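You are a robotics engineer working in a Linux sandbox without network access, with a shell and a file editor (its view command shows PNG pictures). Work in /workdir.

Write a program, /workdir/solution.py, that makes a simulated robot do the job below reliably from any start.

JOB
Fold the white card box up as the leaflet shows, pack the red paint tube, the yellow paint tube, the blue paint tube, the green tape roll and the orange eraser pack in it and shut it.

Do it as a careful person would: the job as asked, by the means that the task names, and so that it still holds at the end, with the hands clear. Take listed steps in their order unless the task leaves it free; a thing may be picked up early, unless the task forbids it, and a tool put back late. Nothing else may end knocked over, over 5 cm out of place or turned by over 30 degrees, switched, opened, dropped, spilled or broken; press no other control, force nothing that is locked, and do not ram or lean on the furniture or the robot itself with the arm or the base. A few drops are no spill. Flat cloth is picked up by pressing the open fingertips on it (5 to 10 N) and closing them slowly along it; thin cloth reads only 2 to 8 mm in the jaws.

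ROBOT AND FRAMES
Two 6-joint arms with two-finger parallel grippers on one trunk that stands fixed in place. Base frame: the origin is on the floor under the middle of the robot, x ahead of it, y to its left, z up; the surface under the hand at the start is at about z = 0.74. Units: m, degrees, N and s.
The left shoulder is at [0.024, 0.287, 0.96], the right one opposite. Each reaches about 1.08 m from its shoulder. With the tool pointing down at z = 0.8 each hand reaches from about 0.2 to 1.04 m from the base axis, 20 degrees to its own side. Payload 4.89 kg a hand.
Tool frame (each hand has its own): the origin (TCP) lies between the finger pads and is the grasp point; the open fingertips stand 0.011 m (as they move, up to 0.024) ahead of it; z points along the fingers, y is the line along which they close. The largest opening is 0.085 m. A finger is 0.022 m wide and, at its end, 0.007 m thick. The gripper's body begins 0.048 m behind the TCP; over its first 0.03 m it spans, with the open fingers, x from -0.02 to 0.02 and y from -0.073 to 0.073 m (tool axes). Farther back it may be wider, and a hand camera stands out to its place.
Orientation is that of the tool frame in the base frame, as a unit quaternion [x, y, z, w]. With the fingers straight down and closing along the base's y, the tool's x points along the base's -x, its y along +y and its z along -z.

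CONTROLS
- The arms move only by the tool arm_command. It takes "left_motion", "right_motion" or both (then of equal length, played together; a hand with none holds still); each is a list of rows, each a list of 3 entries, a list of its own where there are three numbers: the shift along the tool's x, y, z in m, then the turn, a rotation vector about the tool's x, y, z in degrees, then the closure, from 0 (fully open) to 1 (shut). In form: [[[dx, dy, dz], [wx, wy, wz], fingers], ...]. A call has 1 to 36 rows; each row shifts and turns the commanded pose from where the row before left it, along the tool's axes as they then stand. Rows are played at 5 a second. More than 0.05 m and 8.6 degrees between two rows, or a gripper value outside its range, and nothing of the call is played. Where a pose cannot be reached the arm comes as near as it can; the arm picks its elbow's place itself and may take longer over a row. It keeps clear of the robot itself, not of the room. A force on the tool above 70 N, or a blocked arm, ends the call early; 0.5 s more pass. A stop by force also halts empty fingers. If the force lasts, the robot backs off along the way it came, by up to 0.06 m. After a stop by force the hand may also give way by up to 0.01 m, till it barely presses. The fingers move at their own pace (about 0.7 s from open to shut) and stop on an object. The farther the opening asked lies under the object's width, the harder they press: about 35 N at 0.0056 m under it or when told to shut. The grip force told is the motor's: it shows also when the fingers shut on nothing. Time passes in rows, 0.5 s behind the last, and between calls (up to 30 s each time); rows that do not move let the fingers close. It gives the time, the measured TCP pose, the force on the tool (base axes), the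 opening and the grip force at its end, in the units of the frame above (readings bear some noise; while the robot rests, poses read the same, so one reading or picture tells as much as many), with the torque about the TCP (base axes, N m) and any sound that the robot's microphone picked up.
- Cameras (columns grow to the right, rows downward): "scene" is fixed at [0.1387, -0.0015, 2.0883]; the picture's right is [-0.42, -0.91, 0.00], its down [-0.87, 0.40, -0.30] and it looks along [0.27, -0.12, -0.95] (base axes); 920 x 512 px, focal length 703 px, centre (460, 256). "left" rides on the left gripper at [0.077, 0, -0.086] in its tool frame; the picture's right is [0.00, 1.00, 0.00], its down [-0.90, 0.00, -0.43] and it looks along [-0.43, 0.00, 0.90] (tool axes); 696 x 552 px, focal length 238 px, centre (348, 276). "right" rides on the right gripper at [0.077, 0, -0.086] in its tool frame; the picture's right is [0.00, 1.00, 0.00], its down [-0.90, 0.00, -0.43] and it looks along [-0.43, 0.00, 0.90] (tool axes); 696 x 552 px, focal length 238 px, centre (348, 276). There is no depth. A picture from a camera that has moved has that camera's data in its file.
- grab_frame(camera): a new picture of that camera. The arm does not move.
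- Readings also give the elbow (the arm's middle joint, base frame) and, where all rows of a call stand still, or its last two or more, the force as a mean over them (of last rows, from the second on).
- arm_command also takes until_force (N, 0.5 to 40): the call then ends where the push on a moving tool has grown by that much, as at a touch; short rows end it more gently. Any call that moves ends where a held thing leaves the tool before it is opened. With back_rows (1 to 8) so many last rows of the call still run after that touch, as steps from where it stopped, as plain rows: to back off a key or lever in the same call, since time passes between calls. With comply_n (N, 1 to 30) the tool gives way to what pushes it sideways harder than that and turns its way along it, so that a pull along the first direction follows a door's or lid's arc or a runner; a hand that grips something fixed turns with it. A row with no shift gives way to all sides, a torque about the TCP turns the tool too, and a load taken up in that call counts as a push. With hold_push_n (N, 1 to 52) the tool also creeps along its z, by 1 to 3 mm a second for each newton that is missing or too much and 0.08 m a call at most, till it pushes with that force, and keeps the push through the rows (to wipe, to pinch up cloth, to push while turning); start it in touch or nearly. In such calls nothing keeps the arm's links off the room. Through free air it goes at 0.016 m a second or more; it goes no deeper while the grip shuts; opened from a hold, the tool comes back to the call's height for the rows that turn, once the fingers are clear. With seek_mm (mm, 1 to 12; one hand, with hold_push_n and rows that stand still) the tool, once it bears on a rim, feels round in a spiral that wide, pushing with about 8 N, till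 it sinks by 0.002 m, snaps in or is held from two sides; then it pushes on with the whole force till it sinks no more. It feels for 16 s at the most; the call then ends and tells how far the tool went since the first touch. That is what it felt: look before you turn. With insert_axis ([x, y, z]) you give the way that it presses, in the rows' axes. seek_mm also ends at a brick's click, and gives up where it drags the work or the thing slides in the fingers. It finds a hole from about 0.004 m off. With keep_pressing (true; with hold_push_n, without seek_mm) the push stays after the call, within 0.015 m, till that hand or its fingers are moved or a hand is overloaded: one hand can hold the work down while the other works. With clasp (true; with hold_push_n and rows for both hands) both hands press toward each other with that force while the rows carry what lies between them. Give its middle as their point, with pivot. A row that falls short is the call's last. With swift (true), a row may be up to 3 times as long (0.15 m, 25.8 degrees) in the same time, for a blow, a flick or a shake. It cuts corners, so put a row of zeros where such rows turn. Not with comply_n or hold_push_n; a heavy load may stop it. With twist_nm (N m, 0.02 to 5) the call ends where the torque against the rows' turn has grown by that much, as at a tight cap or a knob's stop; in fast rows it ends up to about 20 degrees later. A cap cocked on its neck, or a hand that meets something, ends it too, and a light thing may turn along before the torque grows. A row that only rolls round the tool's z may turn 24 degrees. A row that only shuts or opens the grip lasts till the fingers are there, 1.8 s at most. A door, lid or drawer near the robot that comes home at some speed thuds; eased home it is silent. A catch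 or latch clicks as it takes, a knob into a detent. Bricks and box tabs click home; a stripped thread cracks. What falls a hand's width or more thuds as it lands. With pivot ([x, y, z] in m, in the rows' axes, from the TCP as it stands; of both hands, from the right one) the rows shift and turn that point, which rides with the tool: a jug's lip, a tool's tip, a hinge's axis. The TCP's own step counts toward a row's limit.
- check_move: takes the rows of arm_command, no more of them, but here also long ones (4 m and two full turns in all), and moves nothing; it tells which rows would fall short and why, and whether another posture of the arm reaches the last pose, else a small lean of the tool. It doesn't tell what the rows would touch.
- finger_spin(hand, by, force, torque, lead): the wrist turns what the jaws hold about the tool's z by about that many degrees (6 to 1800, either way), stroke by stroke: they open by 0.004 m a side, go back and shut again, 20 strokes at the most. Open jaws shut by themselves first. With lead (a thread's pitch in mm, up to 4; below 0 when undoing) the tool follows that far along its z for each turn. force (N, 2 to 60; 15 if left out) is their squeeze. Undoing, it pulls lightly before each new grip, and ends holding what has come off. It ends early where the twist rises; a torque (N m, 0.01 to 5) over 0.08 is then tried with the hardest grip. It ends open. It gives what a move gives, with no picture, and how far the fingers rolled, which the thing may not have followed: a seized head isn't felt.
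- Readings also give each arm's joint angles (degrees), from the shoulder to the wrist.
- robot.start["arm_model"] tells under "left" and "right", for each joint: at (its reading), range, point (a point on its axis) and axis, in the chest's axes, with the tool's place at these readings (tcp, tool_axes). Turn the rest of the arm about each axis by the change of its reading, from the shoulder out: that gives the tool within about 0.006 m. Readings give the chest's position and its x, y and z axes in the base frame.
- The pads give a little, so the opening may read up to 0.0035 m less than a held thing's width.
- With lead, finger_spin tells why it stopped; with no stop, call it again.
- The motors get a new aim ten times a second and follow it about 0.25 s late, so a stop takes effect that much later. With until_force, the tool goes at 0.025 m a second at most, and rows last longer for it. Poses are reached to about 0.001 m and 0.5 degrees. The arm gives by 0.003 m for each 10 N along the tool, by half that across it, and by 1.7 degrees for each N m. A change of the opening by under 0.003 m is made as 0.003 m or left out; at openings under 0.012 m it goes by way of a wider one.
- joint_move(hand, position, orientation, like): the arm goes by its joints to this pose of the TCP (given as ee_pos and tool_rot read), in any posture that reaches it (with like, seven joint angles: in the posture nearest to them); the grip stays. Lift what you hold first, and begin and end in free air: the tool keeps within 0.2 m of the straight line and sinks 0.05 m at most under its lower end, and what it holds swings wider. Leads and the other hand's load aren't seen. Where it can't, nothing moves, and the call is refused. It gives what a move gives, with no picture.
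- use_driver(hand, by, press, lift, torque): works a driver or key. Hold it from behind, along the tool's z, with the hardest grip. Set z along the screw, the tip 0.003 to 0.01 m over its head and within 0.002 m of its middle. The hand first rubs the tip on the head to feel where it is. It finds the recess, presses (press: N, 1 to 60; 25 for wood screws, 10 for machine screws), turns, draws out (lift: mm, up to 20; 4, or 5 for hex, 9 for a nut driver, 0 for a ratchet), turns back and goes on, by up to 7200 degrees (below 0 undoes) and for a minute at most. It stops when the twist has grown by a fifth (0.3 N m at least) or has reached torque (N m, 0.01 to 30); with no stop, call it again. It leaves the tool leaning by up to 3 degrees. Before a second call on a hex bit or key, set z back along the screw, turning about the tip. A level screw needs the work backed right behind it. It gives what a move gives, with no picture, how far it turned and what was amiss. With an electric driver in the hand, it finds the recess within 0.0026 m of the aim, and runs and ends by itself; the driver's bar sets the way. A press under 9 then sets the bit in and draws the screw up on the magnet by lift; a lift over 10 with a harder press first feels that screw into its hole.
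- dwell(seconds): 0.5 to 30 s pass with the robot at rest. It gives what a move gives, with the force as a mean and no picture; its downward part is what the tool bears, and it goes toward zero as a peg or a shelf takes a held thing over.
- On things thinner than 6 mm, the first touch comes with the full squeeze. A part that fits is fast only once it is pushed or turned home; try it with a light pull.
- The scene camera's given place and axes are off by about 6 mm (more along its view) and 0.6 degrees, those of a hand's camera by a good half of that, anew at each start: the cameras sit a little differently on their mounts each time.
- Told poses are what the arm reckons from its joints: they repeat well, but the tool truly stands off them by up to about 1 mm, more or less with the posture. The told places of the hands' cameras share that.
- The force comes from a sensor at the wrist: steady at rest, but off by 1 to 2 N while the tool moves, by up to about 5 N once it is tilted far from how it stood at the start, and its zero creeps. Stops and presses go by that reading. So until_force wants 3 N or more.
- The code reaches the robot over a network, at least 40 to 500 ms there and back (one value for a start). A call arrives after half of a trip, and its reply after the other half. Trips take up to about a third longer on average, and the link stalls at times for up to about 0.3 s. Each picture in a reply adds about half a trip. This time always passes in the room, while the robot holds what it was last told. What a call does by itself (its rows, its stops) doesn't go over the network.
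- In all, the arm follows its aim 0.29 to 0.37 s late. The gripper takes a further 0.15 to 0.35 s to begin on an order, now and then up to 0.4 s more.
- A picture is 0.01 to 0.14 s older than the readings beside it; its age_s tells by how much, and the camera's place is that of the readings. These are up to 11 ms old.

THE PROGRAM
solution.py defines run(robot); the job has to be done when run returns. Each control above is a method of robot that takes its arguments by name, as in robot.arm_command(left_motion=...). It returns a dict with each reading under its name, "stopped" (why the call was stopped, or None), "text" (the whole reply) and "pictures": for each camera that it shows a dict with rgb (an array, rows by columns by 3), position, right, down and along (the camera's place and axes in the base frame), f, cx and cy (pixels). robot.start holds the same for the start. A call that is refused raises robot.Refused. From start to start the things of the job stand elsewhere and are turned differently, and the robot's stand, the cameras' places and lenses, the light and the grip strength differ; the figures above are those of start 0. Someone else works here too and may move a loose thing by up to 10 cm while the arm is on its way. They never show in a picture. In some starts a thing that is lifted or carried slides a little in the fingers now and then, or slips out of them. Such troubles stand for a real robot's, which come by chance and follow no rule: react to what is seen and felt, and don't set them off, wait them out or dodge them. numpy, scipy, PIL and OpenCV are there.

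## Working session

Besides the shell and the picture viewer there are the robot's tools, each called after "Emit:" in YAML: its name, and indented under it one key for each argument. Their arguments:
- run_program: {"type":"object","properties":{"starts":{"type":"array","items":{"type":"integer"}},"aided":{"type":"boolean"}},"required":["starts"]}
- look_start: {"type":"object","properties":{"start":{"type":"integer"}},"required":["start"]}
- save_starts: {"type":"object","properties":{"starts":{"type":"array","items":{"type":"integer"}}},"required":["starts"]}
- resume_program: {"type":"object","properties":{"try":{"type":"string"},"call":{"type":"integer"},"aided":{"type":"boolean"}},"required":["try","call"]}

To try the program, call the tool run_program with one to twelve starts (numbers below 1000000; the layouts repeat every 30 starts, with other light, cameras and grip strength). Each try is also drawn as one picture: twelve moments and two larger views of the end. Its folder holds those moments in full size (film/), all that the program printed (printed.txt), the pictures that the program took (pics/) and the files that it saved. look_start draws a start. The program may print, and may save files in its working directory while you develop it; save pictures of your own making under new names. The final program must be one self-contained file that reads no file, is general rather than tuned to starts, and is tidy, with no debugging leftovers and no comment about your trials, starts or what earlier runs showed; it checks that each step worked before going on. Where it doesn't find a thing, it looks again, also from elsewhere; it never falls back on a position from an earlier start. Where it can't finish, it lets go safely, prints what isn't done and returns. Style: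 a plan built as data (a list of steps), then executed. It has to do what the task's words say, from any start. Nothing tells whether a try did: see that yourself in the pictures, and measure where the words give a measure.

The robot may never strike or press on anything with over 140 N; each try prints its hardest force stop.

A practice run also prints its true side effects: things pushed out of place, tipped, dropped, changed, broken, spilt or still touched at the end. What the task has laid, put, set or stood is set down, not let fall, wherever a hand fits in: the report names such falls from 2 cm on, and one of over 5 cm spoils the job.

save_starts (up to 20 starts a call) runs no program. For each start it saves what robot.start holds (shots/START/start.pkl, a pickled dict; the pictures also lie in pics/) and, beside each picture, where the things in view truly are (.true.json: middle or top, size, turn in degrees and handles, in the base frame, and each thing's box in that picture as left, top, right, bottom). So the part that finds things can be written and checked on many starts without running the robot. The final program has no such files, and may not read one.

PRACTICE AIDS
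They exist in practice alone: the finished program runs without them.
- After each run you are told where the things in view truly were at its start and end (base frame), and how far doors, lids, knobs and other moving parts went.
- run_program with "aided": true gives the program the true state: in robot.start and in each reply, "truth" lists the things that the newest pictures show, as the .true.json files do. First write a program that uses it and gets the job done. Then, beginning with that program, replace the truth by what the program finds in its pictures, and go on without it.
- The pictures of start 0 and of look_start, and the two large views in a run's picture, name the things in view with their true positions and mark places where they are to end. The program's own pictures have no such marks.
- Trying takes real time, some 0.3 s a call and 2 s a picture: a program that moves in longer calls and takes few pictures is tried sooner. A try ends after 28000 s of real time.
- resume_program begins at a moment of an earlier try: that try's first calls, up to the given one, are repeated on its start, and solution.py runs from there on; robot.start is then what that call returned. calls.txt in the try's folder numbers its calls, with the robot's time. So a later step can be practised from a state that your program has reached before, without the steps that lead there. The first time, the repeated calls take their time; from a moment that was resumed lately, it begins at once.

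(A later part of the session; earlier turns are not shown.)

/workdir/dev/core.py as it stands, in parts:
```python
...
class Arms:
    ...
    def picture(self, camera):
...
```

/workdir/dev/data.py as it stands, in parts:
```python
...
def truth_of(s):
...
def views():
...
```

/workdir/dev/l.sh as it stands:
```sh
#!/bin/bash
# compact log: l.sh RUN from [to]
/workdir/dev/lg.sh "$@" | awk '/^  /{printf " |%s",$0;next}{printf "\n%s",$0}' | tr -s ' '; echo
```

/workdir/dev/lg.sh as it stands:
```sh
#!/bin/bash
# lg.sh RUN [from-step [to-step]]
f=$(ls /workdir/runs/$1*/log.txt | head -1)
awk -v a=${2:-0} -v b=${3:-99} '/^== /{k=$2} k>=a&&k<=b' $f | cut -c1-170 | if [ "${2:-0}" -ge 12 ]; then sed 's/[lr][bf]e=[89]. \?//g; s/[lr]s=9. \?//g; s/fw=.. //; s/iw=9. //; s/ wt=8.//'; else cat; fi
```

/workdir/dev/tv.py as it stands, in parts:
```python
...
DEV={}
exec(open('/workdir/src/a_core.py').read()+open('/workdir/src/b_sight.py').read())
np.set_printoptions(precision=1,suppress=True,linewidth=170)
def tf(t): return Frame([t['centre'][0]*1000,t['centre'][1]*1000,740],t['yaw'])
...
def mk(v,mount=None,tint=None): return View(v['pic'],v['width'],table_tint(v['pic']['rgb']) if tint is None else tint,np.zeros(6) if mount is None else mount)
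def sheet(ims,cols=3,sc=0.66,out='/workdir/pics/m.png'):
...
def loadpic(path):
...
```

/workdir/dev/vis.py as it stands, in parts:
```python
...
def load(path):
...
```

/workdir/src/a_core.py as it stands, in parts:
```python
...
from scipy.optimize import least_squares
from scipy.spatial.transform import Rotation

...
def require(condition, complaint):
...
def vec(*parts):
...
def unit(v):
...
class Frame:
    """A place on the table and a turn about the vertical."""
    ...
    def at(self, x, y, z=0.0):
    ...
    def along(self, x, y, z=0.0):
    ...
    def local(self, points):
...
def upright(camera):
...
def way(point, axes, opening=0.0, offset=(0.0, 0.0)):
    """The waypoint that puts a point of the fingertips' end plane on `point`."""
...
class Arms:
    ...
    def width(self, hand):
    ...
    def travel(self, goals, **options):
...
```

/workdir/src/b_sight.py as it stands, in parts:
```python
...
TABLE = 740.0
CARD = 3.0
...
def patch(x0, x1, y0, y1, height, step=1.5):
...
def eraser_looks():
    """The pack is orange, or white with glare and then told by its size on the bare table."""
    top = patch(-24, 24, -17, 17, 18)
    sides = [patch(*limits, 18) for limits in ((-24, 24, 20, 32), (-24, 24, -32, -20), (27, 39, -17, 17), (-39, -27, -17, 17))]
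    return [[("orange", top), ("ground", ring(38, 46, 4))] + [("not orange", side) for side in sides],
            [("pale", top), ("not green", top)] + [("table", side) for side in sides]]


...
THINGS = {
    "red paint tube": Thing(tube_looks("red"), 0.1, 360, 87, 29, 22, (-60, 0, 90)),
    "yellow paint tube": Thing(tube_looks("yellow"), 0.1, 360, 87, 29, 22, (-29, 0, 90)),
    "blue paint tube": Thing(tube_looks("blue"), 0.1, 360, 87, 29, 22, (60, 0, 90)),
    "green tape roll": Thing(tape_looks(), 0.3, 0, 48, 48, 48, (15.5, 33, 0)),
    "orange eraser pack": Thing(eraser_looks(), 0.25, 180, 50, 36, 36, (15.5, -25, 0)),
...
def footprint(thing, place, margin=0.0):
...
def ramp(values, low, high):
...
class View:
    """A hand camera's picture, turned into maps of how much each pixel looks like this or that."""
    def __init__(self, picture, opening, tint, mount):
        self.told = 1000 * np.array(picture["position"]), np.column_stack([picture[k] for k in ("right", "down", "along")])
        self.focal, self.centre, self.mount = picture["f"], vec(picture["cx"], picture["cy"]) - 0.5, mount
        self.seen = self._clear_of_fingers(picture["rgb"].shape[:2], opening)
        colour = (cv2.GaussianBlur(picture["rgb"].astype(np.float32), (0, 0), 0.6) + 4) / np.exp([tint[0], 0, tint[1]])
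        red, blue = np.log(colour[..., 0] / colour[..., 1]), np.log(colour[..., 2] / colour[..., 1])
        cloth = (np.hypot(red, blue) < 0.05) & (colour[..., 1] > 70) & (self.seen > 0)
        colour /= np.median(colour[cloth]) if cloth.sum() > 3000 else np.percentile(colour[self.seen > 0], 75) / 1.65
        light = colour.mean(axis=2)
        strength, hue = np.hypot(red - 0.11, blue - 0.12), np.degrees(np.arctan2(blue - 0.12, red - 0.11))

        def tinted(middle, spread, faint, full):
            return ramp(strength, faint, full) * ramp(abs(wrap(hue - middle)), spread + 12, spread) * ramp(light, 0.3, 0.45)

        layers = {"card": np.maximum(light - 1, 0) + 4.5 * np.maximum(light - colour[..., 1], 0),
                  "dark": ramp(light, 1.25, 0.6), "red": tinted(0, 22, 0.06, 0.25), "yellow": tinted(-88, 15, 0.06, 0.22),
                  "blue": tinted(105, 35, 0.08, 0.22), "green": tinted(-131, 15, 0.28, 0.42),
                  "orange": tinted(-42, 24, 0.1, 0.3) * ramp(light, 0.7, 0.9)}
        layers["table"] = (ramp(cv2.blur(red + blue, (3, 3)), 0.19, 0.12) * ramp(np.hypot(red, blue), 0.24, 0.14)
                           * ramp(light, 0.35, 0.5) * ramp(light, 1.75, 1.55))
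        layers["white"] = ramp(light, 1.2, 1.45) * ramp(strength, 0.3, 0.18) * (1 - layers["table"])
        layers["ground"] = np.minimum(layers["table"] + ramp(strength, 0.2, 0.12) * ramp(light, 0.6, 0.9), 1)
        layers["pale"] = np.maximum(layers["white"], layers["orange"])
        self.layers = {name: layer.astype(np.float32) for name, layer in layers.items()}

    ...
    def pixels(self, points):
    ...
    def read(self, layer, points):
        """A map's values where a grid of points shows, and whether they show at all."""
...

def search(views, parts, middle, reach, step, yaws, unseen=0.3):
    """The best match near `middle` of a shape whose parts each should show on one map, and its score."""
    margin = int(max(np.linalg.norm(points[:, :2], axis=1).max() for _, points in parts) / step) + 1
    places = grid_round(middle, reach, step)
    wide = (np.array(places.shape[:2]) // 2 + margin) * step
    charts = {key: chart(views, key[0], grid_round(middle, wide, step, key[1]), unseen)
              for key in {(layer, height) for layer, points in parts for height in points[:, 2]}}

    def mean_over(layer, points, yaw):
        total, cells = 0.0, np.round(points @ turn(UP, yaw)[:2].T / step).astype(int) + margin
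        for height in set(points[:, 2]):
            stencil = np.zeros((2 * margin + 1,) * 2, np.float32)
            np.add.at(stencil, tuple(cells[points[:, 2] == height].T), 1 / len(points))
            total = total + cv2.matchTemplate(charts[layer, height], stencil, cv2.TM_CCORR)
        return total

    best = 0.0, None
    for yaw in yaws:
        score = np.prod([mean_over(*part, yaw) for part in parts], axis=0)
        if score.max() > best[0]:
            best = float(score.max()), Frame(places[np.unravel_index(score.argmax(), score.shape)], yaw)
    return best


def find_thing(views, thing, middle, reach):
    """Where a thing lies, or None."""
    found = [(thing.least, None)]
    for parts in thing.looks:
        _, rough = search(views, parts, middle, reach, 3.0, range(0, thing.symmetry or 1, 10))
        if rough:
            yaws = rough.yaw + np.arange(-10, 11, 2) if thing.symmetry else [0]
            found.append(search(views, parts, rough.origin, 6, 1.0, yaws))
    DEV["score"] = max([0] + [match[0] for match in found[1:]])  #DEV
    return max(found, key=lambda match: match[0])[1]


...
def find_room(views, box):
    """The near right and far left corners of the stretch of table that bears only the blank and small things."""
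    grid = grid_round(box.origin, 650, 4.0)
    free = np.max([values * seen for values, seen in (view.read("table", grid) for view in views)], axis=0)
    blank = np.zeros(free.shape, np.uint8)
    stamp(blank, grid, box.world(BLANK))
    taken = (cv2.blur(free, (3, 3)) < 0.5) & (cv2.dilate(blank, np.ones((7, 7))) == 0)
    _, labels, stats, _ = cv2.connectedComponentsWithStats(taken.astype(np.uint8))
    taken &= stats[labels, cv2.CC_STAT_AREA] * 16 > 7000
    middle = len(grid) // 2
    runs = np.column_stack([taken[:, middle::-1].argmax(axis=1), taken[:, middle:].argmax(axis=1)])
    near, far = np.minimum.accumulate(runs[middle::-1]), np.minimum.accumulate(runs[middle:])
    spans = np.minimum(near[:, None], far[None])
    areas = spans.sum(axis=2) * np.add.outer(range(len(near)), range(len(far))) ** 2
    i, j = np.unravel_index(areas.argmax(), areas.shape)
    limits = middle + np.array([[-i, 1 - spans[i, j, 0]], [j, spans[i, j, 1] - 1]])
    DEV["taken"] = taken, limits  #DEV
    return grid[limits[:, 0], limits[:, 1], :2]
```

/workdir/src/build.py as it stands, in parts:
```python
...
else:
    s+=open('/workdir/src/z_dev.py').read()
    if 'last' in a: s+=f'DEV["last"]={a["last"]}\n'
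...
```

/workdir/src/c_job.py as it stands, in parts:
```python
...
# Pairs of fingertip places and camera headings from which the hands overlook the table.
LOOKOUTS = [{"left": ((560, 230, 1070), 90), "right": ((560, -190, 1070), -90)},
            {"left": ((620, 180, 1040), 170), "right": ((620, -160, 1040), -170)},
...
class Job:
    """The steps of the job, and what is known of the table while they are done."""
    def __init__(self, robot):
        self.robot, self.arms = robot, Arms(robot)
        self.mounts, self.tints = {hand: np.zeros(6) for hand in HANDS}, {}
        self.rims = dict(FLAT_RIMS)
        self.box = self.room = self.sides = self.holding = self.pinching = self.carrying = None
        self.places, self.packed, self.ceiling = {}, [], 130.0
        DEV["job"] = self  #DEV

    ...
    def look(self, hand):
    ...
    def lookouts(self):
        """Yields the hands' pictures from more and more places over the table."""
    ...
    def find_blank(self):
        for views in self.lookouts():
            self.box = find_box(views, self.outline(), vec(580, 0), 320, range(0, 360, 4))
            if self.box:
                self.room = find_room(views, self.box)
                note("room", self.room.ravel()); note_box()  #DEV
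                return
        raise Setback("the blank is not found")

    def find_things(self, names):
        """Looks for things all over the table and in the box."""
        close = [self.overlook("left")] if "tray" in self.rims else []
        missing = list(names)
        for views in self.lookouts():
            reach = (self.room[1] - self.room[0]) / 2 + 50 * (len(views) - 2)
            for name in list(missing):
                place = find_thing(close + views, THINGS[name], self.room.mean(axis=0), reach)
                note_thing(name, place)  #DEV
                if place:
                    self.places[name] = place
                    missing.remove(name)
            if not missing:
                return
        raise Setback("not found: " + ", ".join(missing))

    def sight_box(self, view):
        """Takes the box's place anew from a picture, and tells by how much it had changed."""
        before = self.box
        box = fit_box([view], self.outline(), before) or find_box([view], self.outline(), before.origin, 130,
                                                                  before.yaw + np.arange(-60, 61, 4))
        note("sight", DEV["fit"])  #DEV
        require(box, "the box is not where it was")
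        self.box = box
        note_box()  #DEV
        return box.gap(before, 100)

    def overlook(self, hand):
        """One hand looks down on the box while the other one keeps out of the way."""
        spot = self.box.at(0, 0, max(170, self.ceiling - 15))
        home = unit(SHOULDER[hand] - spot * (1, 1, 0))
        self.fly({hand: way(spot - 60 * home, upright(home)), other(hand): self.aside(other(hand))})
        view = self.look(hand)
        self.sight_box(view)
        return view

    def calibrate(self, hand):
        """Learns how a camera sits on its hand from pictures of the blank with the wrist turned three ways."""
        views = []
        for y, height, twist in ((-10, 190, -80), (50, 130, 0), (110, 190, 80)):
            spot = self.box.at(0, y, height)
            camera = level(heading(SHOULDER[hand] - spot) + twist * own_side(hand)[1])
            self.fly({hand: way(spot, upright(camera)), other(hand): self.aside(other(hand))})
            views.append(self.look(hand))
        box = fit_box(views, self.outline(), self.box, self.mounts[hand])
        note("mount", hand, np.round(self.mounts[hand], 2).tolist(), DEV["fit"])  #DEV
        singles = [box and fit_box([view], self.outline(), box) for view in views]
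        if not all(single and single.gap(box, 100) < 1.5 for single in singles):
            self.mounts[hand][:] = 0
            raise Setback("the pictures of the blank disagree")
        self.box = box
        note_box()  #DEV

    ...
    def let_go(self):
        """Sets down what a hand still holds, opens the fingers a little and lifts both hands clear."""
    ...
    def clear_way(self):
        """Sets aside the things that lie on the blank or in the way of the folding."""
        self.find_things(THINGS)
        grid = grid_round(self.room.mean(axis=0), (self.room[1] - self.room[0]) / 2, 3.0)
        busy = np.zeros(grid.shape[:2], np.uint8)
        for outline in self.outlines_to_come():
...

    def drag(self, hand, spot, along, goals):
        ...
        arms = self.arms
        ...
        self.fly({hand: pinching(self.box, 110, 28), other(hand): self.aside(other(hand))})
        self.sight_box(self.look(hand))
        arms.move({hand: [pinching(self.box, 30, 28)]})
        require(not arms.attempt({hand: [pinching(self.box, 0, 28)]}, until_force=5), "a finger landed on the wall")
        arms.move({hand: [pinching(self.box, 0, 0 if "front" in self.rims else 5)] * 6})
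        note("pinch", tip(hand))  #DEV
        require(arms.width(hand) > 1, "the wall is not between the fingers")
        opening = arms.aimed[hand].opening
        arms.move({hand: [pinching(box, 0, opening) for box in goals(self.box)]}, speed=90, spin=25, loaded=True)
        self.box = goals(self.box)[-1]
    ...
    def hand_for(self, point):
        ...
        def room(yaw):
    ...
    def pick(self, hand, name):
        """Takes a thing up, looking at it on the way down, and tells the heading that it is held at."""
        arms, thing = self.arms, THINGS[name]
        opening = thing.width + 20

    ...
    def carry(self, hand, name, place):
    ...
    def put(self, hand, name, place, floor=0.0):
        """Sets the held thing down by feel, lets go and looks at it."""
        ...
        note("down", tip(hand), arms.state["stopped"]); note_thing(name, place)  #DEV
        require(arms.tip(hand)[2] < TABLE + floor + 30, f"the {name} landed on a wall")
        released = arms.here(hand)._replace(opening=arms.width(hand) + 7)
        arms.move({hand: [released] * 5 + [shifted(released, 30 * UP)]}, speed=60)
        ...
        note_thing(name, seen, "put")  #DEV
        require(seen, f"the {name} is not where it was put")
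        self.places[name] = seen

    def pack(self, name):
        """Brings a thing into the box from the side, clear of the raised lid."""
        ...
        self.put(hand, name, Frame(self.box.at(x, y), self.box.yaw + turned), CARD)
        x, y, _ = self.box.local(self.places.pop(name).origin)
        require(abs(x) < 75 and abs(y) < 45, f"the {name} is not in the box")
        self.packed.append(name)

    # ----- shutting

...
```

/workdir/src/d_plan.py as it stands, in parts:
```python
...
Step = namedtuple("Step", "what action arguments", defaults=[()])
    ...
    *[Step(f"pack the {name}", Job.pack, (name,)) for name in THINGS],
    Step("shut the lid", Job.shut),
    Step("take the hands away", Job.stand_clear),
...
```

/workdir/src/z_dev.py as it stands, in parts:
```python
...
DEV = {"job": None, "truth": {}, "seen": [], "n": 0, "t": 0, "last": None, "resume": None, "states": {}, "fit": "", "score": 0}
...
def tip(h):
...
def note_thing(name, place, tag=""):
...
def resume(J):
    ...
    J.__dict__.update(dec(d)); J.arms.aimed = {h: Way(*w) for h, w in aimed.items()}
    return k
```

View /workdir/pics/m.png

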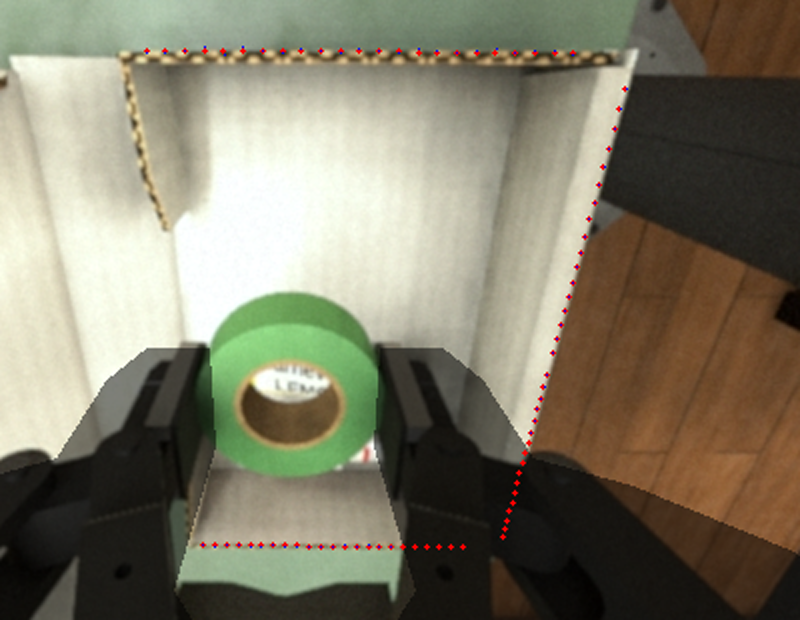

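```bash
cd /workdir && python3 - <<'E'
p='/workdir/src/c_job.py'; s=open(p).read()
s=s.replace('''close = [self.overlook("left")] if''','''close = [self.peer_in()] if''')
s=s.replace('''        view = self.look(hand)
        self.sight_box(view)
        return view

''','''        self.sight_box(self.look(hand))

    def peer_in(self):
        self.overlook("left")
        self.arms.travel({"left": way(self.box.at(0, 20, 130), upright(self.box.along(0, -1)))})
        return self.look("left")

''')
s=s.replace('''        x, y, _ = self.box.local(self.places.pop(name).origin)
        require(abs(x) < 75 and abs(y) < 45, f"the {name} is not in the box")
        self.packed.append(name)
''','''        require(self.in_box(self.places.pop(name)), f"the {name} is not in the box")
        self.packed.add(name)

    def in_box(self, place):
        return place is not None and (abs(self.box.local(place.origin)[:2]) < (80, 48)).all()

    def check_contents(self):
        """Looks into the box and packs again what is missing."""
        view = self.peer_in()
        for name, thing in THINGS.items():
            place = find_thing([view], thing, self.box.origin, 80)
            note_thing(name, place)  #DEV
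            if not self.in_box(place):
                self.packed.discard(name)
                self.pack(name)
''')
s=s.replace("self.places, self.packed, self.ceiling = {}, [], 130.0","self.places, self.packed, self.ceiling = {}, set(), 130.0")
open(p,'w').write(s)
p='/workdir/src/d_plan.py'; s=open(p).read()
s=s.replace('''    Step("shut the lid"''','''    Step("check that all five things are in the box", Job.check_contents),
    Step("shut the lid"''')
open(p,'w').write(s)
p='/workdir/src/z_dev.py'; s=open(p).read()
s=s.replace("    return k\n","    J.packed = set(J.packed)\n    return k\n")
open(p,'w').write(s)
E
python3 src/build.py from=054:20
```

```text
resume 054_start8 call 253
```

Emit:
resume_program:
  try: "054_start8"
  call: 253
  aided: true

```text
start 8: the program ran to its end; ended at 882 s after 259 calls; force stops 0; side effects: none; picture: runs/056_start8/film.png
truly, at the start (base frame, m): white card box middle [0.532, -0.016, 0.741], turned -93.0 degrees; red paint tube middle [0.536, 0.268, 0.75], turned 150.0 degrees; white card box inside top [0.533, -0.016, 0.743], turned -93.0 degrees; yellow paint tube middle [0.399, 0.303, 0.75], turned -117.0 degrees; blue paint tube middle [0.766, 0.25, 0.75], turned 175.0 degrees; green tape roll middle [0.626, -0.249, 0.749], turned -163.0 degrees; orange eraser pack middle [0.704, -0.205, 0.749], turned 163.0 degrees; brass post bar middle [0.642, 0.412, 0.778], turned -90.0 degrees; leather washer middle [0.585, 0.412, 0.758], turned 90.0 degrees; white card box right lid wing middle [0.707, -0.134, 0.741], turned to 0.0 degrees (shut 90.0, open 0.0); white card box right back ear middle [0.617, -0.14, 0.741], turned to 0.0 degrees (shut 90.0, open 0.0); leather washer middle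 [0.535, 0.412, 0.758], turned 90.0 degrees; fittings board middle [0.545, 0.412, 0.749], turned -90.0 degrees; white card box left back ear middle [0.629, 0.098, 0.741], turned to 0.0 degrees (shut 90.0, open 0.0); brass thumb nut middle [0.485, 0.412, 0.754], turned 90.0 degrees; white card box left side middle [0.538, 0.103, 0.741], turned to 0.0 degrees (shut 90.0, open 0.0)
truly, at the end (base frame, m): white card box middle [0.44, 0.0, 0.741], turned -90.0 degrees; red paint tube middle [0.445, 0.067, 0.753], turned -180.0 degrees; white card box inside top [0.442, 0.0, 0.743], turned -90.0 degrees; yellow paint tube middle [0.445, 0.03, 0.753], turned -179.0 degrees; blue paint tube middle [0.445, -0.062, 0.753], turned 180.0 degrees; green tape roll middle [0.475, -0.018, 0.752], turned -15.0 degrees; orange eraser pack middle [0.417, -0.013, 0.752], turned -92.0 degrees; white card box lid flap middle [0.593, -0.001, 0.902], turned to 58.9 degrees (shut 90.0, open 0.0); white card box wall top middle [0.374, 0.001, 0.787], turned to 86.3 degrees (shut 90.0, open 0.0); white card box right lid wing middle [0.557, -0.091, 0.841], turned to 96.6 degrees (shut 90.0, open 0.0); white card box lid middle [0.572, -0.001, 0.83], turned to 14.9 degrees (shut 90.0, open 0.0); white card box inner wall middle [0.378, 0.001, 0.765], turned to 92.8 degrees (shut 90.0, open 0.0); white card box front wall middle [0.371, 0.001, 0.764], turned to 89.4 degrees (shut 90.0, open 0.0); white card box left lid wing middle [0.559, 0.089, 0.841], turned to 96.4 degrees (shut 90.0, open 0.0); white card box right side middle [0.439, -0.096, 0.764], turned to 90.4 degrees (shut 90.0, open 0.0); white card box right back ear middle [0.504, -0.071, 0.764], turned to 93.8 degrees (shut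 90.0, open 0.0)
truly, parts that move: white card box right lid wing turns from 90 (shut) to 0 (open) degrees: 0 at the start, 0 to 96.6 on the way, 96.6 at the end; white card box right back ear turns from 90 (shut) to 0 (open) degrees: 0 at the start, 0 to 93.8 on the way, 93.8 at the end; white card box left back ear turns from 90 (shut) to 0 (open) degrees: 0 at the start, 0 to 94.4 on the way, 94.4 at the end; white card box left side turns from 90 (shut) to 0 (open) degrees: 0 at the start, 0 to 90.7 on the way, 90.7 at the end; white card box right side turns from 90 (shut) to 0 (open) degrees: 90.4 at the start, 90.4 to 90.4 on the way, 90.4 at the end; white card box wall top turns from 90 (shut) to 0 (open) degrees: 84.3 at the start, 84.3 to 86.3 on the way, 86.3 at the end; white card box inner wall turns from 90 (shut) to 0 (open) degrees: 94.7 at the start, 92.8 to 94.7 on the way, 92.8 at the end; white card box front wall turns from 90 (shut) to 0 (open) degrees: 89.4 at the start, 89.4 to 89.4 on the way, 89.4 at the end
pack the green tape roll: the green tape roll is not where it was
check that all five things are in the box: the orange eraser pack is not between the fingers
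check that all five things are in the box: the orange eraser pack is not between the fingers
check that all five things are in the box: not found: orange eraser pack
check that all five things are in the box: the orange eraser pack is not between the fingers
Not done: check that all five things are in the box; shut the lid; take the hands away
```

```bash
cd /workdir && dev/l.sh 056 18 22 | grep -E "==|sight|put|FAIL|!!" | cut -c1-420; dev/l.sh 056 23;  python3 dev/mont.py 056 -1 f11 s=0.8
```

```text
== 20 pack the green tape roll @call 253 t=521 | gre 120 (624.6 -249.5 0.0) 0.95 true (1.4 0.5 0.0) z0 tilt0 | gre 58 None 0.27 true 
[261] FAILED the green tape roll is not where it was
[266] sight n63/80 eig13 bare0.00 bloat0.65 rms0.27 | true (-0.6 -1.6 0.1) bw=46 llw=96 l=15 lf=59 rlw=97 | gre (704.6 -293.5 0.0) 0.77 true (1.4 0.5 0.0) z0 tilt0 | ora (702.6 -206.5 162.0) 0.65 true (-0.8 -1.9 1.0) z0 tilt0 | gre 120 (705.6 -293.5 0.0) 0.94 true (0.4 0.5 0.0) z0 tilt0 | gre 58 (705.6 -293.5 0.0) 0.92 true (0.4 0.5 0.0) z0 tilt0
[290] sight n64/61 eig7 bare0.00 bloat0.11 rms0.32 | true (-0.4 -1.1 0.9) bw=46 l=15 rlw=97
[292] down r tip(16.1 32.7 7.4) e(0.5 -0.3 0.7) F(0.3 -0.2 0.1) w47.9 None | gre (473.8 -16.4 269.1) 0.92 true (-0.4 0.2 0.0) z6 tilt1 | gre put (472.8 -15.4 0.0) 0.97 true (1.2 -0.6 0.0) z3 tilt0
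== 21 pack the orange eraser pack @call 296 t=580 | ora 120 (702.6 -204.5 162.0) 0.93 true (-1.5 0.0 1.0) z0 tilt0 | ora 58 (703.6 -204.5 162.0) 0.92 true (-0.5 0.3 1.0) z0 tilt0
[312] sight n61/60 eig7 bare0.00 bloat0.23 rms0.30 | true (-0.2 -1.2 1.0) bw=46 l=15 rlw=97
[314] down r tip(13.7 -23.6 8.3) e(-1.6 1.4 1.8) F(0.1 -0.1 -0.1) w35.7 None | ora (416.0 -15.3 269.0) 0.92 true (-1.3 2.0 -0.0) z7 tilt0 | ora put (416.0 -12.3 88.0) 0.58 true (-0.7 -1.0 0.0) z3 tilt0
== 22 check that all five things are in the box @call 318 t=614
[322] sight n64/80 eig13 bare0.00 bloat0.43 rms0.27 | true (-0.4 -1.3 0.1) bw=46 llw=96 l=15 lf=59 rlw=97 | red (444.3 66.6 182.0) 0.48 true (-0.7 -0.3 -2.0) z3 tilt0 | yel (448.3 30.6 182.0) 0.16 true (3.3 0.5 -1.0) z3 tilt0 | blu (382.3 -26.4 182.0) 0.11 true (-400.0 -259.6 0.0) z0 tilt0
[329] sight n63/80 eig13 bare0.00 bloat0.72 rms0.26 | true (-0.2 -1.9 0.1) bw=46 llw=96 l=15 lf=59 rlw=97 | blu (772.6 248.5 182.0) 0.43 true (-0.3 1.5 0.0) z0 tilt0 | blu 120 (772.6 246.5 182.0) 0.44 true (-0.4 -0.5 0.0) z0 tilt0 | blu 58 (771.6 246.5 182.0) 0.44 true (-1.4 -0.5 0.0) z0 tilt0
[353] sight n63/74 eig12 bare0.00 bloat1.16 rms0.19 | true (-1.2 -2.4 0.1) bw=46 l=15 rlw=97
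[355] down l tip(59.7 -0.2 6.0) e(-0.3 -0.2 -0.2) F(-0.0 0.1 -1.4) w22.0 None | blu (442.3 -61.2 359.9) 0.44 true (3.7 0.2 -179.9) z2 tilt3 | blu put (450.3 -61.2 180.0) 0.22 true (4.3 -0.2 0.0) z3 tilt0 | gre (479.4 -16.2 0.0) 0.69 true (-2.4 0.2 0.0) z3 tilt0 | ora None 0.22 true 
[363] sight n62/80 eig13 bare0.00 bloat0.60 rms0.25 | true (-0.4 -1.6 0.1) bw=46 llw=96 l=15 lf=59 rlw=97 | ora None 0.19 true | ora None 0.20 true | ora (435.6 406.5 84.0) 0.28 true (-419.1 -25.3 4.0) z3 tilt0 | ora 120 (432.6 406.5 80.0) 0.27 true (-415.8 -57.5 8.0) z3 tilt0 | ora 58 (433.6 405.5 80.0) 0.37 true (-415.0 -56.3 8.0) z3 tilt0
[391] !! stopped in row 2 (left hand): the force on the tool changed by as much as was asked; the commanded pose now lies on the row's line, as far along as th 
[393] FAILED the orange eraser pack is not between the fingers
[398] sight n63/80 eig13 bare0.00 bloat1.93 rms0.26 | true (-1.9 -2.9 0.1) bw=46 llw=96 l=15 lf=59 rlw=97 | red (444.9 67.1 182.0) 0.45 true (-0.1 0.1 -2.0) z3 tilt0 | yel (444.9 30.1 182.0) 0.12 true (-0.1 0.1 -1.0) z3 tilt0 | blu (447.9 -61.9 182.0) 0.25 true (1.9 -1.0 -2.0) z3 tilt0 | gre (473.9 -14.9 0.0) 0.36 true (3.1 -1.1 0.0) z3 tilt0 | ora None 0.18 true 
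[405] sight n63/80 eig13 bare0.00 bloat2.03 rms0.24 | true (-2.1 -3.0 0.1) bw=46 llw=96 l=15 lf=59 rlw=97 | ora (415.6 1.5 20.0) 0.28 true (-3.7 -14.1 68.0) z3 tilt0 | ora 120 (418.6 -2.5 90.0) 0.50 true (-10.5 1.6 -2.0) z3 tilt0 | ora 58 (414.6 -14.5 90.0) 0.39 true (1.5 -2.4 -2.0) z3 tilt0
[423] !! stopped in row 1 (left hand): the force on the tool changed by as much as was asked; the commanded pose now lies on the row's line, as far along as th 
[425] FAILED the orange eraser pack is not between the fingers
[430] sight n62/80 eig13 bare0.00 bloat0.71 rms0.23 | true (-0.5 -1.5 0.1) bw=46 llw=96 l=15 lf=59 rlw=97 | red (444.5 66.5 182.0) 0.43 true (-0.5 -0.5 -2.0) z3 tilt0 | yel (449.5 30.5 182.0) 0.13 true (4.5 0.3 -1.0) z3 tilt0 | blu (447.5 -61.5 182.0) 0.25 true (1.5 -0.6 -2.0) z3 tilt0 | gre (479.5 -15.5 0.0) 0.66 true (-2.5 -0.5 0.0) z3 tilt0 | ora None 0.23 true 
[437] sight n64/80 eig13 bare0.00 bloat0.68 rms0.25 | true (-0.8 -1.6 0.1) bw=46 llw=96 l=15 lf=59 rlw=97 | ora None 0.25 true | ora None 0.25 true | ora None 0.25 true 
[456] FAILED not found: orange eraser pack
[461] sight n63/80 eig13 bare0.00 bloat0.62 rms0.22 | true (-0.8 -1.6 0.0) bw=46 llw=96 l=15 lf=59 rlw=97 | red (444.6 67.2 182.0) 0.42 true (-0.4 0.2 -2.0) z3 tilt0 | yel (447.6 30.2 182.0) 0.13 true (2.6 0.1 -1.0) z3 tilt0 | blu (447.6 -61.8 182.0) 0.26 true (1.6 -0.9 -2.0) z3 tilt0 | gre None 0.20 true 
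[468] sight n64/80 eig13 bare0.00 bloat1.65 rms0.29 | true (-1.9 -2.6 0.1) bw=46 llw=96 l=15 lf=59 rlw=97 | gre (478.6 -16.5 0.0) 0.71 true (-1.6 0.5 0.0) z3 tilt0 | ora (415.6 1.5 18.0) 0.27 true (-3.2 -14.2 70.0) z3 tilt0 | gre 120 (476.6 -16.5 0.0) 0.96 true (0.4 0.5 0.0) z3 tilt0 | gre 58 (476.6 -16.5 0.0) 0.94 true (0.4 0.5 0.0) z3 tilt0
[486] !! stopped in row 2 (right hand): the force on the tool changed by as much as was asked; the commanded pose now lies on the row's line, as far along as t 
[492] sight n63/61 eig7 bare0.00 bloat0.06 rms0.26 | true (-0.6 -1.4 1.0) bw=46 l=15 rlw=97
[494] !! stopped in row 2 (right hand): the force on the tool changed by as much as was asked; the commanded pose now lies on the row's line, as far along as t 
[494] down r tip(16.0 32.9 12.1) e(0.0 0.0 0.0) F(0.7 0.4 -0.6) w46.5 stopped in row 2 (right hand): the force on the tool changed by as much as was asked; the commanded | gre (474.2 -16.6 269.0) 0.94 true (1.4 -0.1 0.0) z3 tilt0 | gre put (474.2 -16.6 0.0) 0.97 true (0.8 -1.4 0.0) z3 tilt0 | ora None 0.15 true | ora 120 (418.6 -2.5 90.0) 0.45 true (-10.5 1.6 -2.0) z3 tilt0 | ora 58 (414.6 -15.5 92.0) 0.35 true (2.5 
[508] !! stopped in row 1 (left hand): the force on the tool changed by as much as was asked; the commanded pose now lies on the row's line, as far along as th 
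[510] FAILED the orange eraser pack is not between the fingers

['565_left.png', '11_882s.png'] 65
```

View /workdir/pics/m.png

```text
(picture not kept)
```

```bash
cd /workdir
cat > /tmp/v4.py <<'E'
from tv import *
import pickle
d=pickle.loads(pickle.load(open('/workdir/runs/056_start8/states.pkl','rb'))[22])[1]
b=Frame(vec(440,0,740),-90); ims=[]
for p in sorted(glob.glob('/workdir/runs/056*/pics/*left.png')):
    pic=loadpic(p); c=b.local(1000*np.array(pic['position']))
    if abs(c[0])<15 and abs(c[1]+57)<15 and abs(c[2]-240)<15:
        v=View(pic,29,d['tints']['left'],d['mounts']['left']); print(p[-12:],np.round(c))
        if len(ims)<6:
            ims+=[pic['rgb'][120:330,200:500], np.uint8(255*np.dstack([v.layers['orange']+0*v.layers['red'],v.layers['green'],v.layers['blue']]))[120:330,200:500],np.uint8(255*np.dstack([v.layers['red'],v.layers['yellow'],v.layers['ground']*.5]))[120:330,200:500]]
sheet(ims,3,1.3)
E
cd dev; PYTHONPATH=/workdir/dev:$PYTHONPATH python3 /tmp/v4.py
```

```text
319_left.png [  0. -56. 240.]
378_left.png [ -0. -56. 240.]
385_left.png [ -0. -55. 240.]
421_left.png [ -1. -55. 240.]
457_left.png [  1. -55. 242.]
464_left.png [  2. -55. 242.]
490_left.png [  1. -55. 240.]
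497_left.png [ -0. -55. 240.]
522_left.png [  1. -55. 240.]
529_left.png [  2. -55. 240.]
```

View /workdir/pics/m.png

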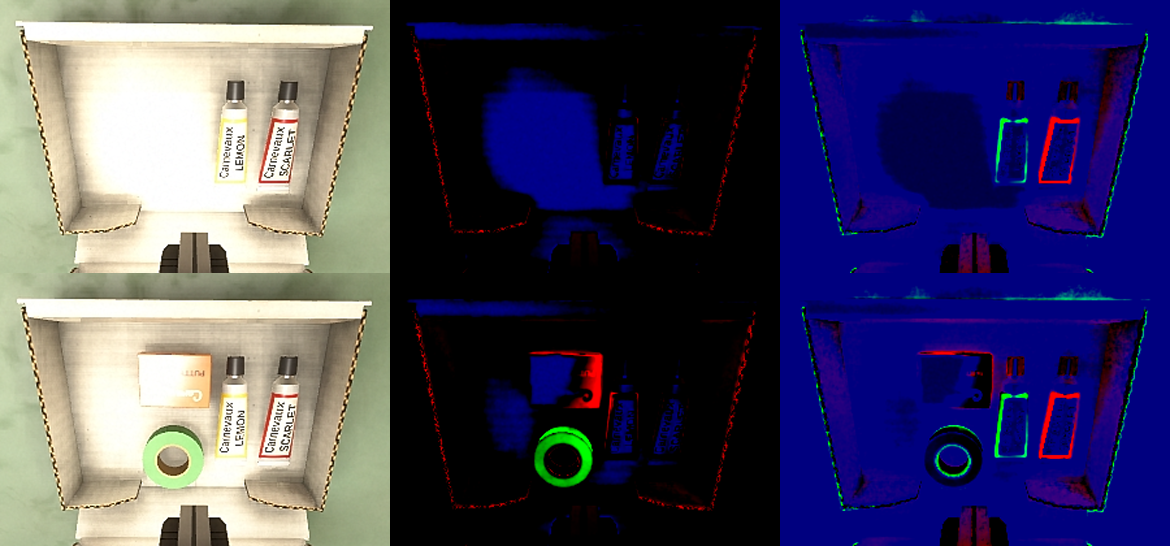

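```bash
cd /workdir && cat > /tmp/v5.py <<'E'
from tv import *
import collections
V=collections.defaultdict(list)
for v in views():
    if v['run'].startswith('042'): V[v['start']].append(v)
print({s:collections.Counter(x['tag'] for x in vs) for s,vs in list(V.items())[:1]})
for s,vs in V.items():
    ws=[mk(v) for v in vs[:2]]; T=truth_of(s); b=tf(T['white card box']); room=find_room(ws,b); out=[]
    for n,th in THINGS.items():
        t=tf(T[n]); m=min((t.origin[:2]-room[0]).min(),(room[1]-t.origin[:2]).min())
        find_thing(ws,th,t.origin,12); a=DEV['score']
        keep=[{k:l.copy() for k,l in w.layers.items()} for w in ws]
        for w in ws:
            px=np.int32(w.pixels(footprint(th,t,8)+(0,0,10)))
            for k,l in w.layers.items(): cv2.fillPoly(l,[px],1.0 if k in('table','ground') else 0.0)
        r=(room[1]-room[0])/2; find_thing(ws,th,room.mean(0),r); f0=DEV['score']; find_thing(ws,th,room.mean(0),r+200); f1=DEV['score']
        for w,k in zip(ws,keep): w.layers=k
        out.append('%s m%3d %.2f/%.2f/%.2f'%(n[0],m,a,f0,f1))
    print(s,room.ravel().astype(int),' '.join(out),flush=True)
E
cd dev; PYTHONPATH=/workdir/dev:$PYTHONPATH timeout 550 python3 /tmp/v5.py
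```

```text
{10: Counter({'cal': 6, 'survey': 2})}
10 [ 398 -256  906  412] r m 98 0.36/0.02/0.03 y m 45 0.45/0.06/0.08 b m-45 0.19/0.04/0.04 g m166 0.83/0.17/0.17 o m105 0.64/0.36/0.36
11 [ 351 -457  871  287] r m 68 0.39/0.01/0.19 y m133 0.36/0.10/0.12 b m119 0.52/0.02/0.05 g m137 0.96/0.16/0.16 o m175 0.74/0.35/0.35
16 [ 450 -358  954  378] r m 35 0.55/0.02/0.10 y m 69 0.38/0.05/0.12 b m 73 0.57/0.04/0.04 g m 67 0.95/0.16/0.17 o m 88 0.40/0.29/0.29
21 [ 305 -303  837  433] r m 38 0.42/0.02/0.02 y m 98 0.23/0.07/0.11 b m 86 0.58/0.03/0.03 g m 70 0.83/0.16/0.16 o m172 0.76/0.35/0.35
29 [ 347 -360  843  388] r m 49 0.56/0.01/0.12 y m 47 0.41/0.04/0.08 b m112 0.29/0.01/0.05 g m172 0.94/0.16/0.16 o m102 0.62/0.36/0.36
9 [ 401 -257  889  483] r m 50 0.67/0.03/0.05 y m 87 0.52/0.05/0.09 b m189 0.51/0.02/0.02 g m126 0.80/0.16/0.16 o m110 0.64/0.32/0.32
```

```bash
cd /workdir && python3 - <<'E'
p='/workdir/src/b_sight.py'; s=open(p).read()
s=s.replace('''            [("pale", top), ("not green", top)] + [("table", side) for side in sides]]''','''            [("not green", top)] + [("pale", patch(-22, 22, y, y + 6, 18)) for y in (-16, 10)]
            + [("table", side) for side in sides]]''')
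s=s.replace('''        strength, hue = np.hypot(red - 0.11, blue - 0.12), np.degrees(np.arctan2(blue - 0.12, red - 0.11))
''','''        strength = np.hypot(red - 0.11, blue - 0.12) * ramp(picture["rgb"].min(axis=2).astype(float), 245, 230)
        hue = np.degrees(np.arctan2(blue - 0.12, red - 0.11))
''')
s=s.replace('''def search(views, parts, middle, reach, step, yaws, unseen=0.3):
    """The best match near `middle` of a shape whose parts each should show on one map, and its score."""
''','''def search(views, parts, middle, reach, step, yaws, unseen=0.3, clutter=None):
    """The best match near `middle` of a shape whose parts each should show on one map, and its score.

    A match on the `clutter`, a set of points, counts for much less."""
''')
s=s.replace('''    best = 0.0, None
    for yaw in yaws:
        score = np.prod([mean_over(*part, yaw) for part in parts], axis=0)
''','''    best, likely = (0.0, None), 1 if clutter is None else np.where(KDTree(clutter).query(places)[0] < 8, 0.35, 1)
    for yaw in yaws:
        score = likely * np.prod([mean_over(*part, yaw) for part in parts], axis=0)
''')
s=s.replace("def find_thing(views, thing, middle, reach):","def find_thing(views, thing, middle, reach, clutter=None):")
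s=s.replace("range(0, thing.symmetry or 1, 10))","range(0, thing.symmetry or 1, 10), clutter=clutter)")
s=s.replace("search(views, parts, rough.origin, 6, 1.0, yaws))","search(views, parts, rough.origin, 6, 1.0, yaws, clutter=clutter))")
s=s.replace('''    """The near right and far left corners of the stretch of table that bears only the blank and small things."""''','''    """The near right and far left corners of the stretch of table that bears only the blank and small
    things, and the points round it where something else shows."""''')
s=s.replace("    return grid[limits[:, 0], limits[:, 1], :2]","    return grid[limits[:, 0], limits[:, 1], :2], grid[taken]")
open(p,'w').write(s)
p='/workdir/src/a_core.py'; s=open(p).read()
s=s.replace("from scipy.spatial.transform","from scipy.spatial import KDTree\nfrom scipy.spatial.transform")
open(p,'w').write(s)
p='/workdir/src/c_job.py'; s=open(p).read()
s=s.replace("self.room = find_room(views, self.box)","self.room, self.clutter = find_room(views, self.box)")
s=s.replace("self.box = self.room = self.sides =","self.box = self.room = self.clutter = self.sides =")
a=s.index("    def find_things(self"); b=s.index("    def sight_box(self")
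s=s[:a]+'''    def find_things(self, names):
        """Looks for things all over the table and tells which ones it did not find."""
        missing = list(names)
        for views in self.lookouts():
            for name in list(missing):
                place = find_thing(views, THINGS[name], self.room.mean(axis=0), np.ptp(self.room, axis=0) / 2 + 120, self.clutter)
                note_thing(name, place)  #DEV
                if place:
                    self.places[name] = place
                    missing.remove(name)
            if not missing:
                break
        return missing

    def find_in_box(self, names):
        """Looks into the box from up to three sides, since glare may hide a thing. Tells what it did not find."""
        missing = list(names)
        self.overlook("left")
        for x, y in ((0, -1), (-1, -0.5), (1, -1)):
            camera = unit(self.box.along(x, y))
            self.arms.travel({"left": way(self.box.at(0, 0, 125) - 20 * camera, upright(camera))})
            view = self.look("left")
            for name in list(missing):
                place = find_thing([view], THINGS[name], self.box.origin, 85)
                note_thing(name, place)  #DEV
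                if place and self.in_box(place):
                    self.places[name] = place
                    missing.remove(name)
            if not missing:
                break
        return missing

'''+s[b:]
a=s.index("    def peer_in(self"); b=s.index("    def calibrate(self")
s=s[:a]+s[b:]
s=s.replace('''        self.find_things(THINGS)
''','''        missing = self.find_things(THINGS)
        require(not missing, "not found: " + ", ".join(missing))
''')
s=s.replace("opening = thing.width + 20","opening = thing.width + (9 if self.in_box(self.places[name]) else 20)")
s=s.replace('''        require(arms.tip(hand)[2] < TABLE + floor + 30, f"the {name} landed on a wall")
''','''        require(arms.width(hand) > THINGS[name].grip - 3.5, f"the {name} slipped out")
        require(arms.tip(hand)[2] < TABLE + floor + 30, f"the {name} landed on a wall")
''')
s=s.replace('''        require(seen, f"the {name} is not where it was put")
        self.places[name] = seen
''','''        self.places[name] = seen or place
''')
a=s.index("    def pack(self"); b=s.index("    # ----- shutting")
s=s[:a]+'''    def in_box(self, place):
        return "tray" in self.rims and (abs(self.box.local(place.origin)[:2]) < (85, 52)).all()

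    def pack(self, name):
        """Brings a thing into the box from the side, clear of the raised lid.

        One that has fallen into the box is set in its slot if the fingers can get at it."""
        x, y, turned = THINGS[name].slot
        if name not in self.places:
            require(not self.find_things([name]) or not self.find_in_box([name]), f"the {name} is not found")
        hand = self.hand_for(self.places[name].origin)
        try:
            self.pick(hand, name)
        except Setback:
            if not self.in_box(self.places[name]):
                raise
            self.let_go()
            return
        beside = self.box.local(self.places[name].origin)[0]
        if abs(beside) > 100:
            self.carry(hand, name, Frame(self.box.at(np.clip(beside, -180, 180), 0), self.box.yaw + turned))
        self.carry(hand, name, Frame(self.box.at(x, 22), self.box.yaw + turned))
        self.sight_box(self.look(hand))
        self.put(hand, name, Frame(self.box.at(x, y), self.box.yaw + turned), CARD)
        require(self.in_box(self.places[name]), f"the {name} is not in the box")

    def check_contents(self):
        """Packs again what does not show in the box and turns up on the table."""
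        missing = self.find_in_box(THINGS)
        lost = missing and self.find_things(missing)
        for name in missing:
            if name in lost:
                print(f"The {name} shows neither in the box nor on the table.")
            elif not self.in_box(self.places[name]):
                self.pack(name)

'''+s[b:]
s=s.replace("self.places, self.packed, self.ceiling = {}, set(), 130.0","self.places, self.ceiling = {}, 130.0")
open(p,'w').write(s)
p='/workdir/src/z_dev.py'; s=open(p).read()
s=s.replace("    J.packed = set(J.packed)\n","")
open(p,'w').write(s)
E
sed -i 's/room=find_room(ws,b)/room,cl=find_room(ws,b)/; s/find_thing(ws,th,t.origin,12)/find_thing(ws,th,t.origin,12,cl)/; s/room.mean(0),r);/room.mean(0),r,cl);/; s/r+200)/r+120,cl)/' /tmp/v5.py; cd dev;  PYTHONPATH=/workdir/dev:$PYTHONPATH timeout 550 python3 /tmp/v5.py
```

```text
{10: Counter({'cal': 6, 'survey': 2})}
10 [ 398 -256  906  412] r m 98 0.36/0.02/0.02 y m 45 0.45/0.06/0.06 b m-45 0.07/0.04/0.04 g m166 0.83/0.17/0.17 o m105 0.64/0.16/0.16
11 [ 351 -457  871  287] r m 68 0.39/0.01/0.07 y m133 0.36/0.08/0.08 b m119 0.48/0.01/0.02 g m137 0.96/0.16/0.16 o m175 0.54/0.15/0.18
16 [ 450 -358  954  378] r m 35 0.55/0.02/0.05 y m 69 0.38/0.05/0.05 b m 73 0.59/0.02/0.02 g m 67 0.95/0.16/0.16 o m 88 0.40/0.12/0.13
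21 [ 305 -303  837  433] r m 38 0.42/0.02/0.02 y m 98 0.23/0.07/0.07 b m 86 0.53/0.02/0.02 g m 70 0.83/0.16/0.16 o m172 0.76/0.18/0.18
29 [ 347 -360  843  388] r m 49 0.56/0.01/0.05 y m 47 0.41/0.04/0.04 b m112 0.29/0.01/0.02 g m172 0.94/0.16/0.16 o m102 0.62/0.16/0.16
9 [ 401 -257  889  483] r m 50 0.66/0.03/0.03 y m 87 0.52/0.05/0.05 b m189 0.50/0.02/0.02 g m126 0.80/0.16/0.16 o m110 0.64/0.13/0.13
```

```bash
cd /workdir && cat > /tmp/v6.py <<'E'
from tv import *
vs=[v for v in views() if v['run'].startswith('042') and v['start']==10][:2]
ws=[mk(v) for v in vs]; T=truth_of(10); b=tf(T['white card box']); room,cl=find_room(ws,b); t=tf(T['blue paint tube']); print(t.origin)
ims=[]
for v,w in zip(vs,ws):
    im=v['pic']['rgb'].copy()
    ims.append(im)
tk,lim=DEV['taken']; ims[1]=cv2.resize(np.uint8(np.dstack([tk*255]*3))[::-1,::-1],(696,552))
sheet(ims,2,0.8)
E
cd dev;  PYTHONPATH=/workdir/dev:$PYTHONPATH python3 /tmp/v6.py
```

```text
[759. 457. 740.]
```

View /workdir/pics/m.png

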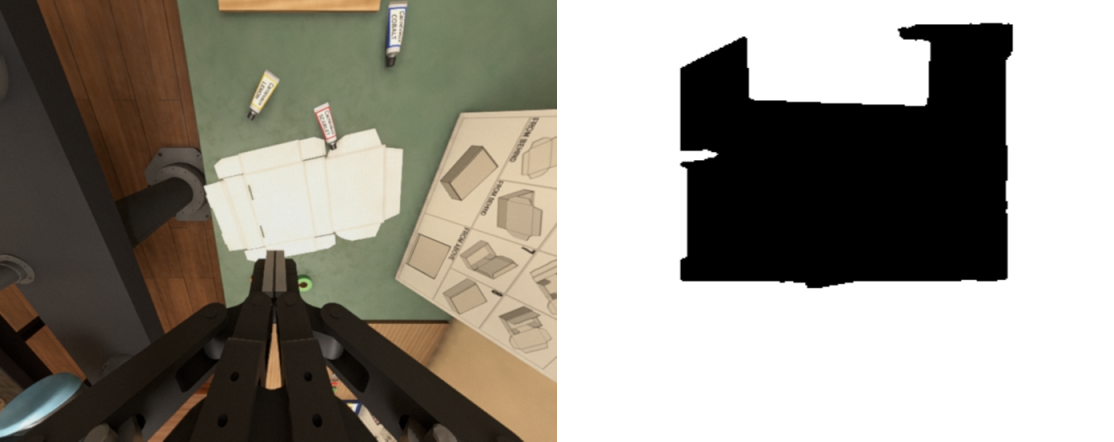

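```bash
cd /workdir && python3 - <<'E'
p='/workdir/src/b_sight.py'; s=open(p).read()
s=s.replace('''    free = np.max([values * seen for values, seen in (view.read("table", grid) for view in views)], axis=0)
''','''    tables, seen = np.swapaxes([view.read("table", grid) for view in views], 0, 1)
    free = np.max(tables * seen, axis=0)
''')
s=s.replace("    return grid[limits[:, 0], limits[:, 1], :2], grid[taken]",'''    bulky = cv2.morphologyEx(np.uint8(taken & seen.any(axis=0)), cv2.MORPH_OPEN, np.ones((10, 10)))
    return grid[limits[:, 0], limits[:, 1], :2], grid[bulky > 0]''')
s=s.replace("and the points round it where something else shows.","and the points round it where something bulky shows.")
open(p,'w').write(s)
p='/workdir/src/c_job.py'; s=open(p).read()
s=s.replace('"left": ((560, 230, 1070), 90)','"left": ((560, 280, 1070), 90)')
open(p,'w').write(s)
p='/workdir/src/z_dev.py'; s=open(p).read()
s=s.replace("    return k\n","    if J.clutter is None: J.clutter = np.zeros((1, 3))\n    return k\n")
open(p,'w').write(s)
E
cd dev;  PYTHONPATH=/workdir/dev:$PYTHONPATH timeout 550 python3 /tmp/v5.py | cut -c1-150; cd ..; python3 src/build.py from=056:22
```

```text
{10: Counter({'cal': 6, 'survey': 2})}
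10 [ 398 -256  906  412] r m 98 0.36/0.02/0.02 y m 45 0.45/0.06/0.06 b m-45 0.19/0.04/0.04 g m166 0.83/0.17/0.17 o m105 0.64/0.16/0.16
11 [ 351 -457  871  287] r m 68 0.39/0.01/0.09 y m133 0.36/0.10/0.10 b m119 0.48/0.01/0.02 g m137 0.96/0.16/0.16 o m175 0.54/0.15/0.20
16 [ 450 -358  954  378] r m 35 0.55/0.02/0.10 y m 69 0.38/0.05/0.05 b m 73 0.59/0.02/0.03 g m 67 0.95/0.16/0.16 o m 88 0.40/0.12/0.13
21 [ 305 -303  837  433] r m 38 0.42/0.02/0.02 y m 98 0.23/0.07/0.07 b m 86 0.53/0.02/0.02 g m 70 0.83/0.16/0.16 o m172 0.76/0.18/0.18
29 [ 347 -360  843  388] r m 49 0.56/0.01/0.13 y m 47 0.41/0.04/0.04 b m112 0.29/0.01/0.05 g m172 0.94/0.16/0.16 o m102 0.62/0.16/0.16
9 [ 401 -257  889  483] r m 50 0.66/0.03/0.03 y m 87 0.52/0.05/0.05 b m189 0.50/0.02/0.02 g m126 0.80/0.16/0.16 o m110 0.64/0.13/0.13
resume 056_start8 call 318
```

```bash
cd /workdir && sed -i 's/), 0.1, 360/), 0.14, 360/' src/b_sight.py && grep -c "0.14, 360" src/b_sight.py && python3 src/build.py from=056:22
```

```text
3
resume 056_start8 call 318
```

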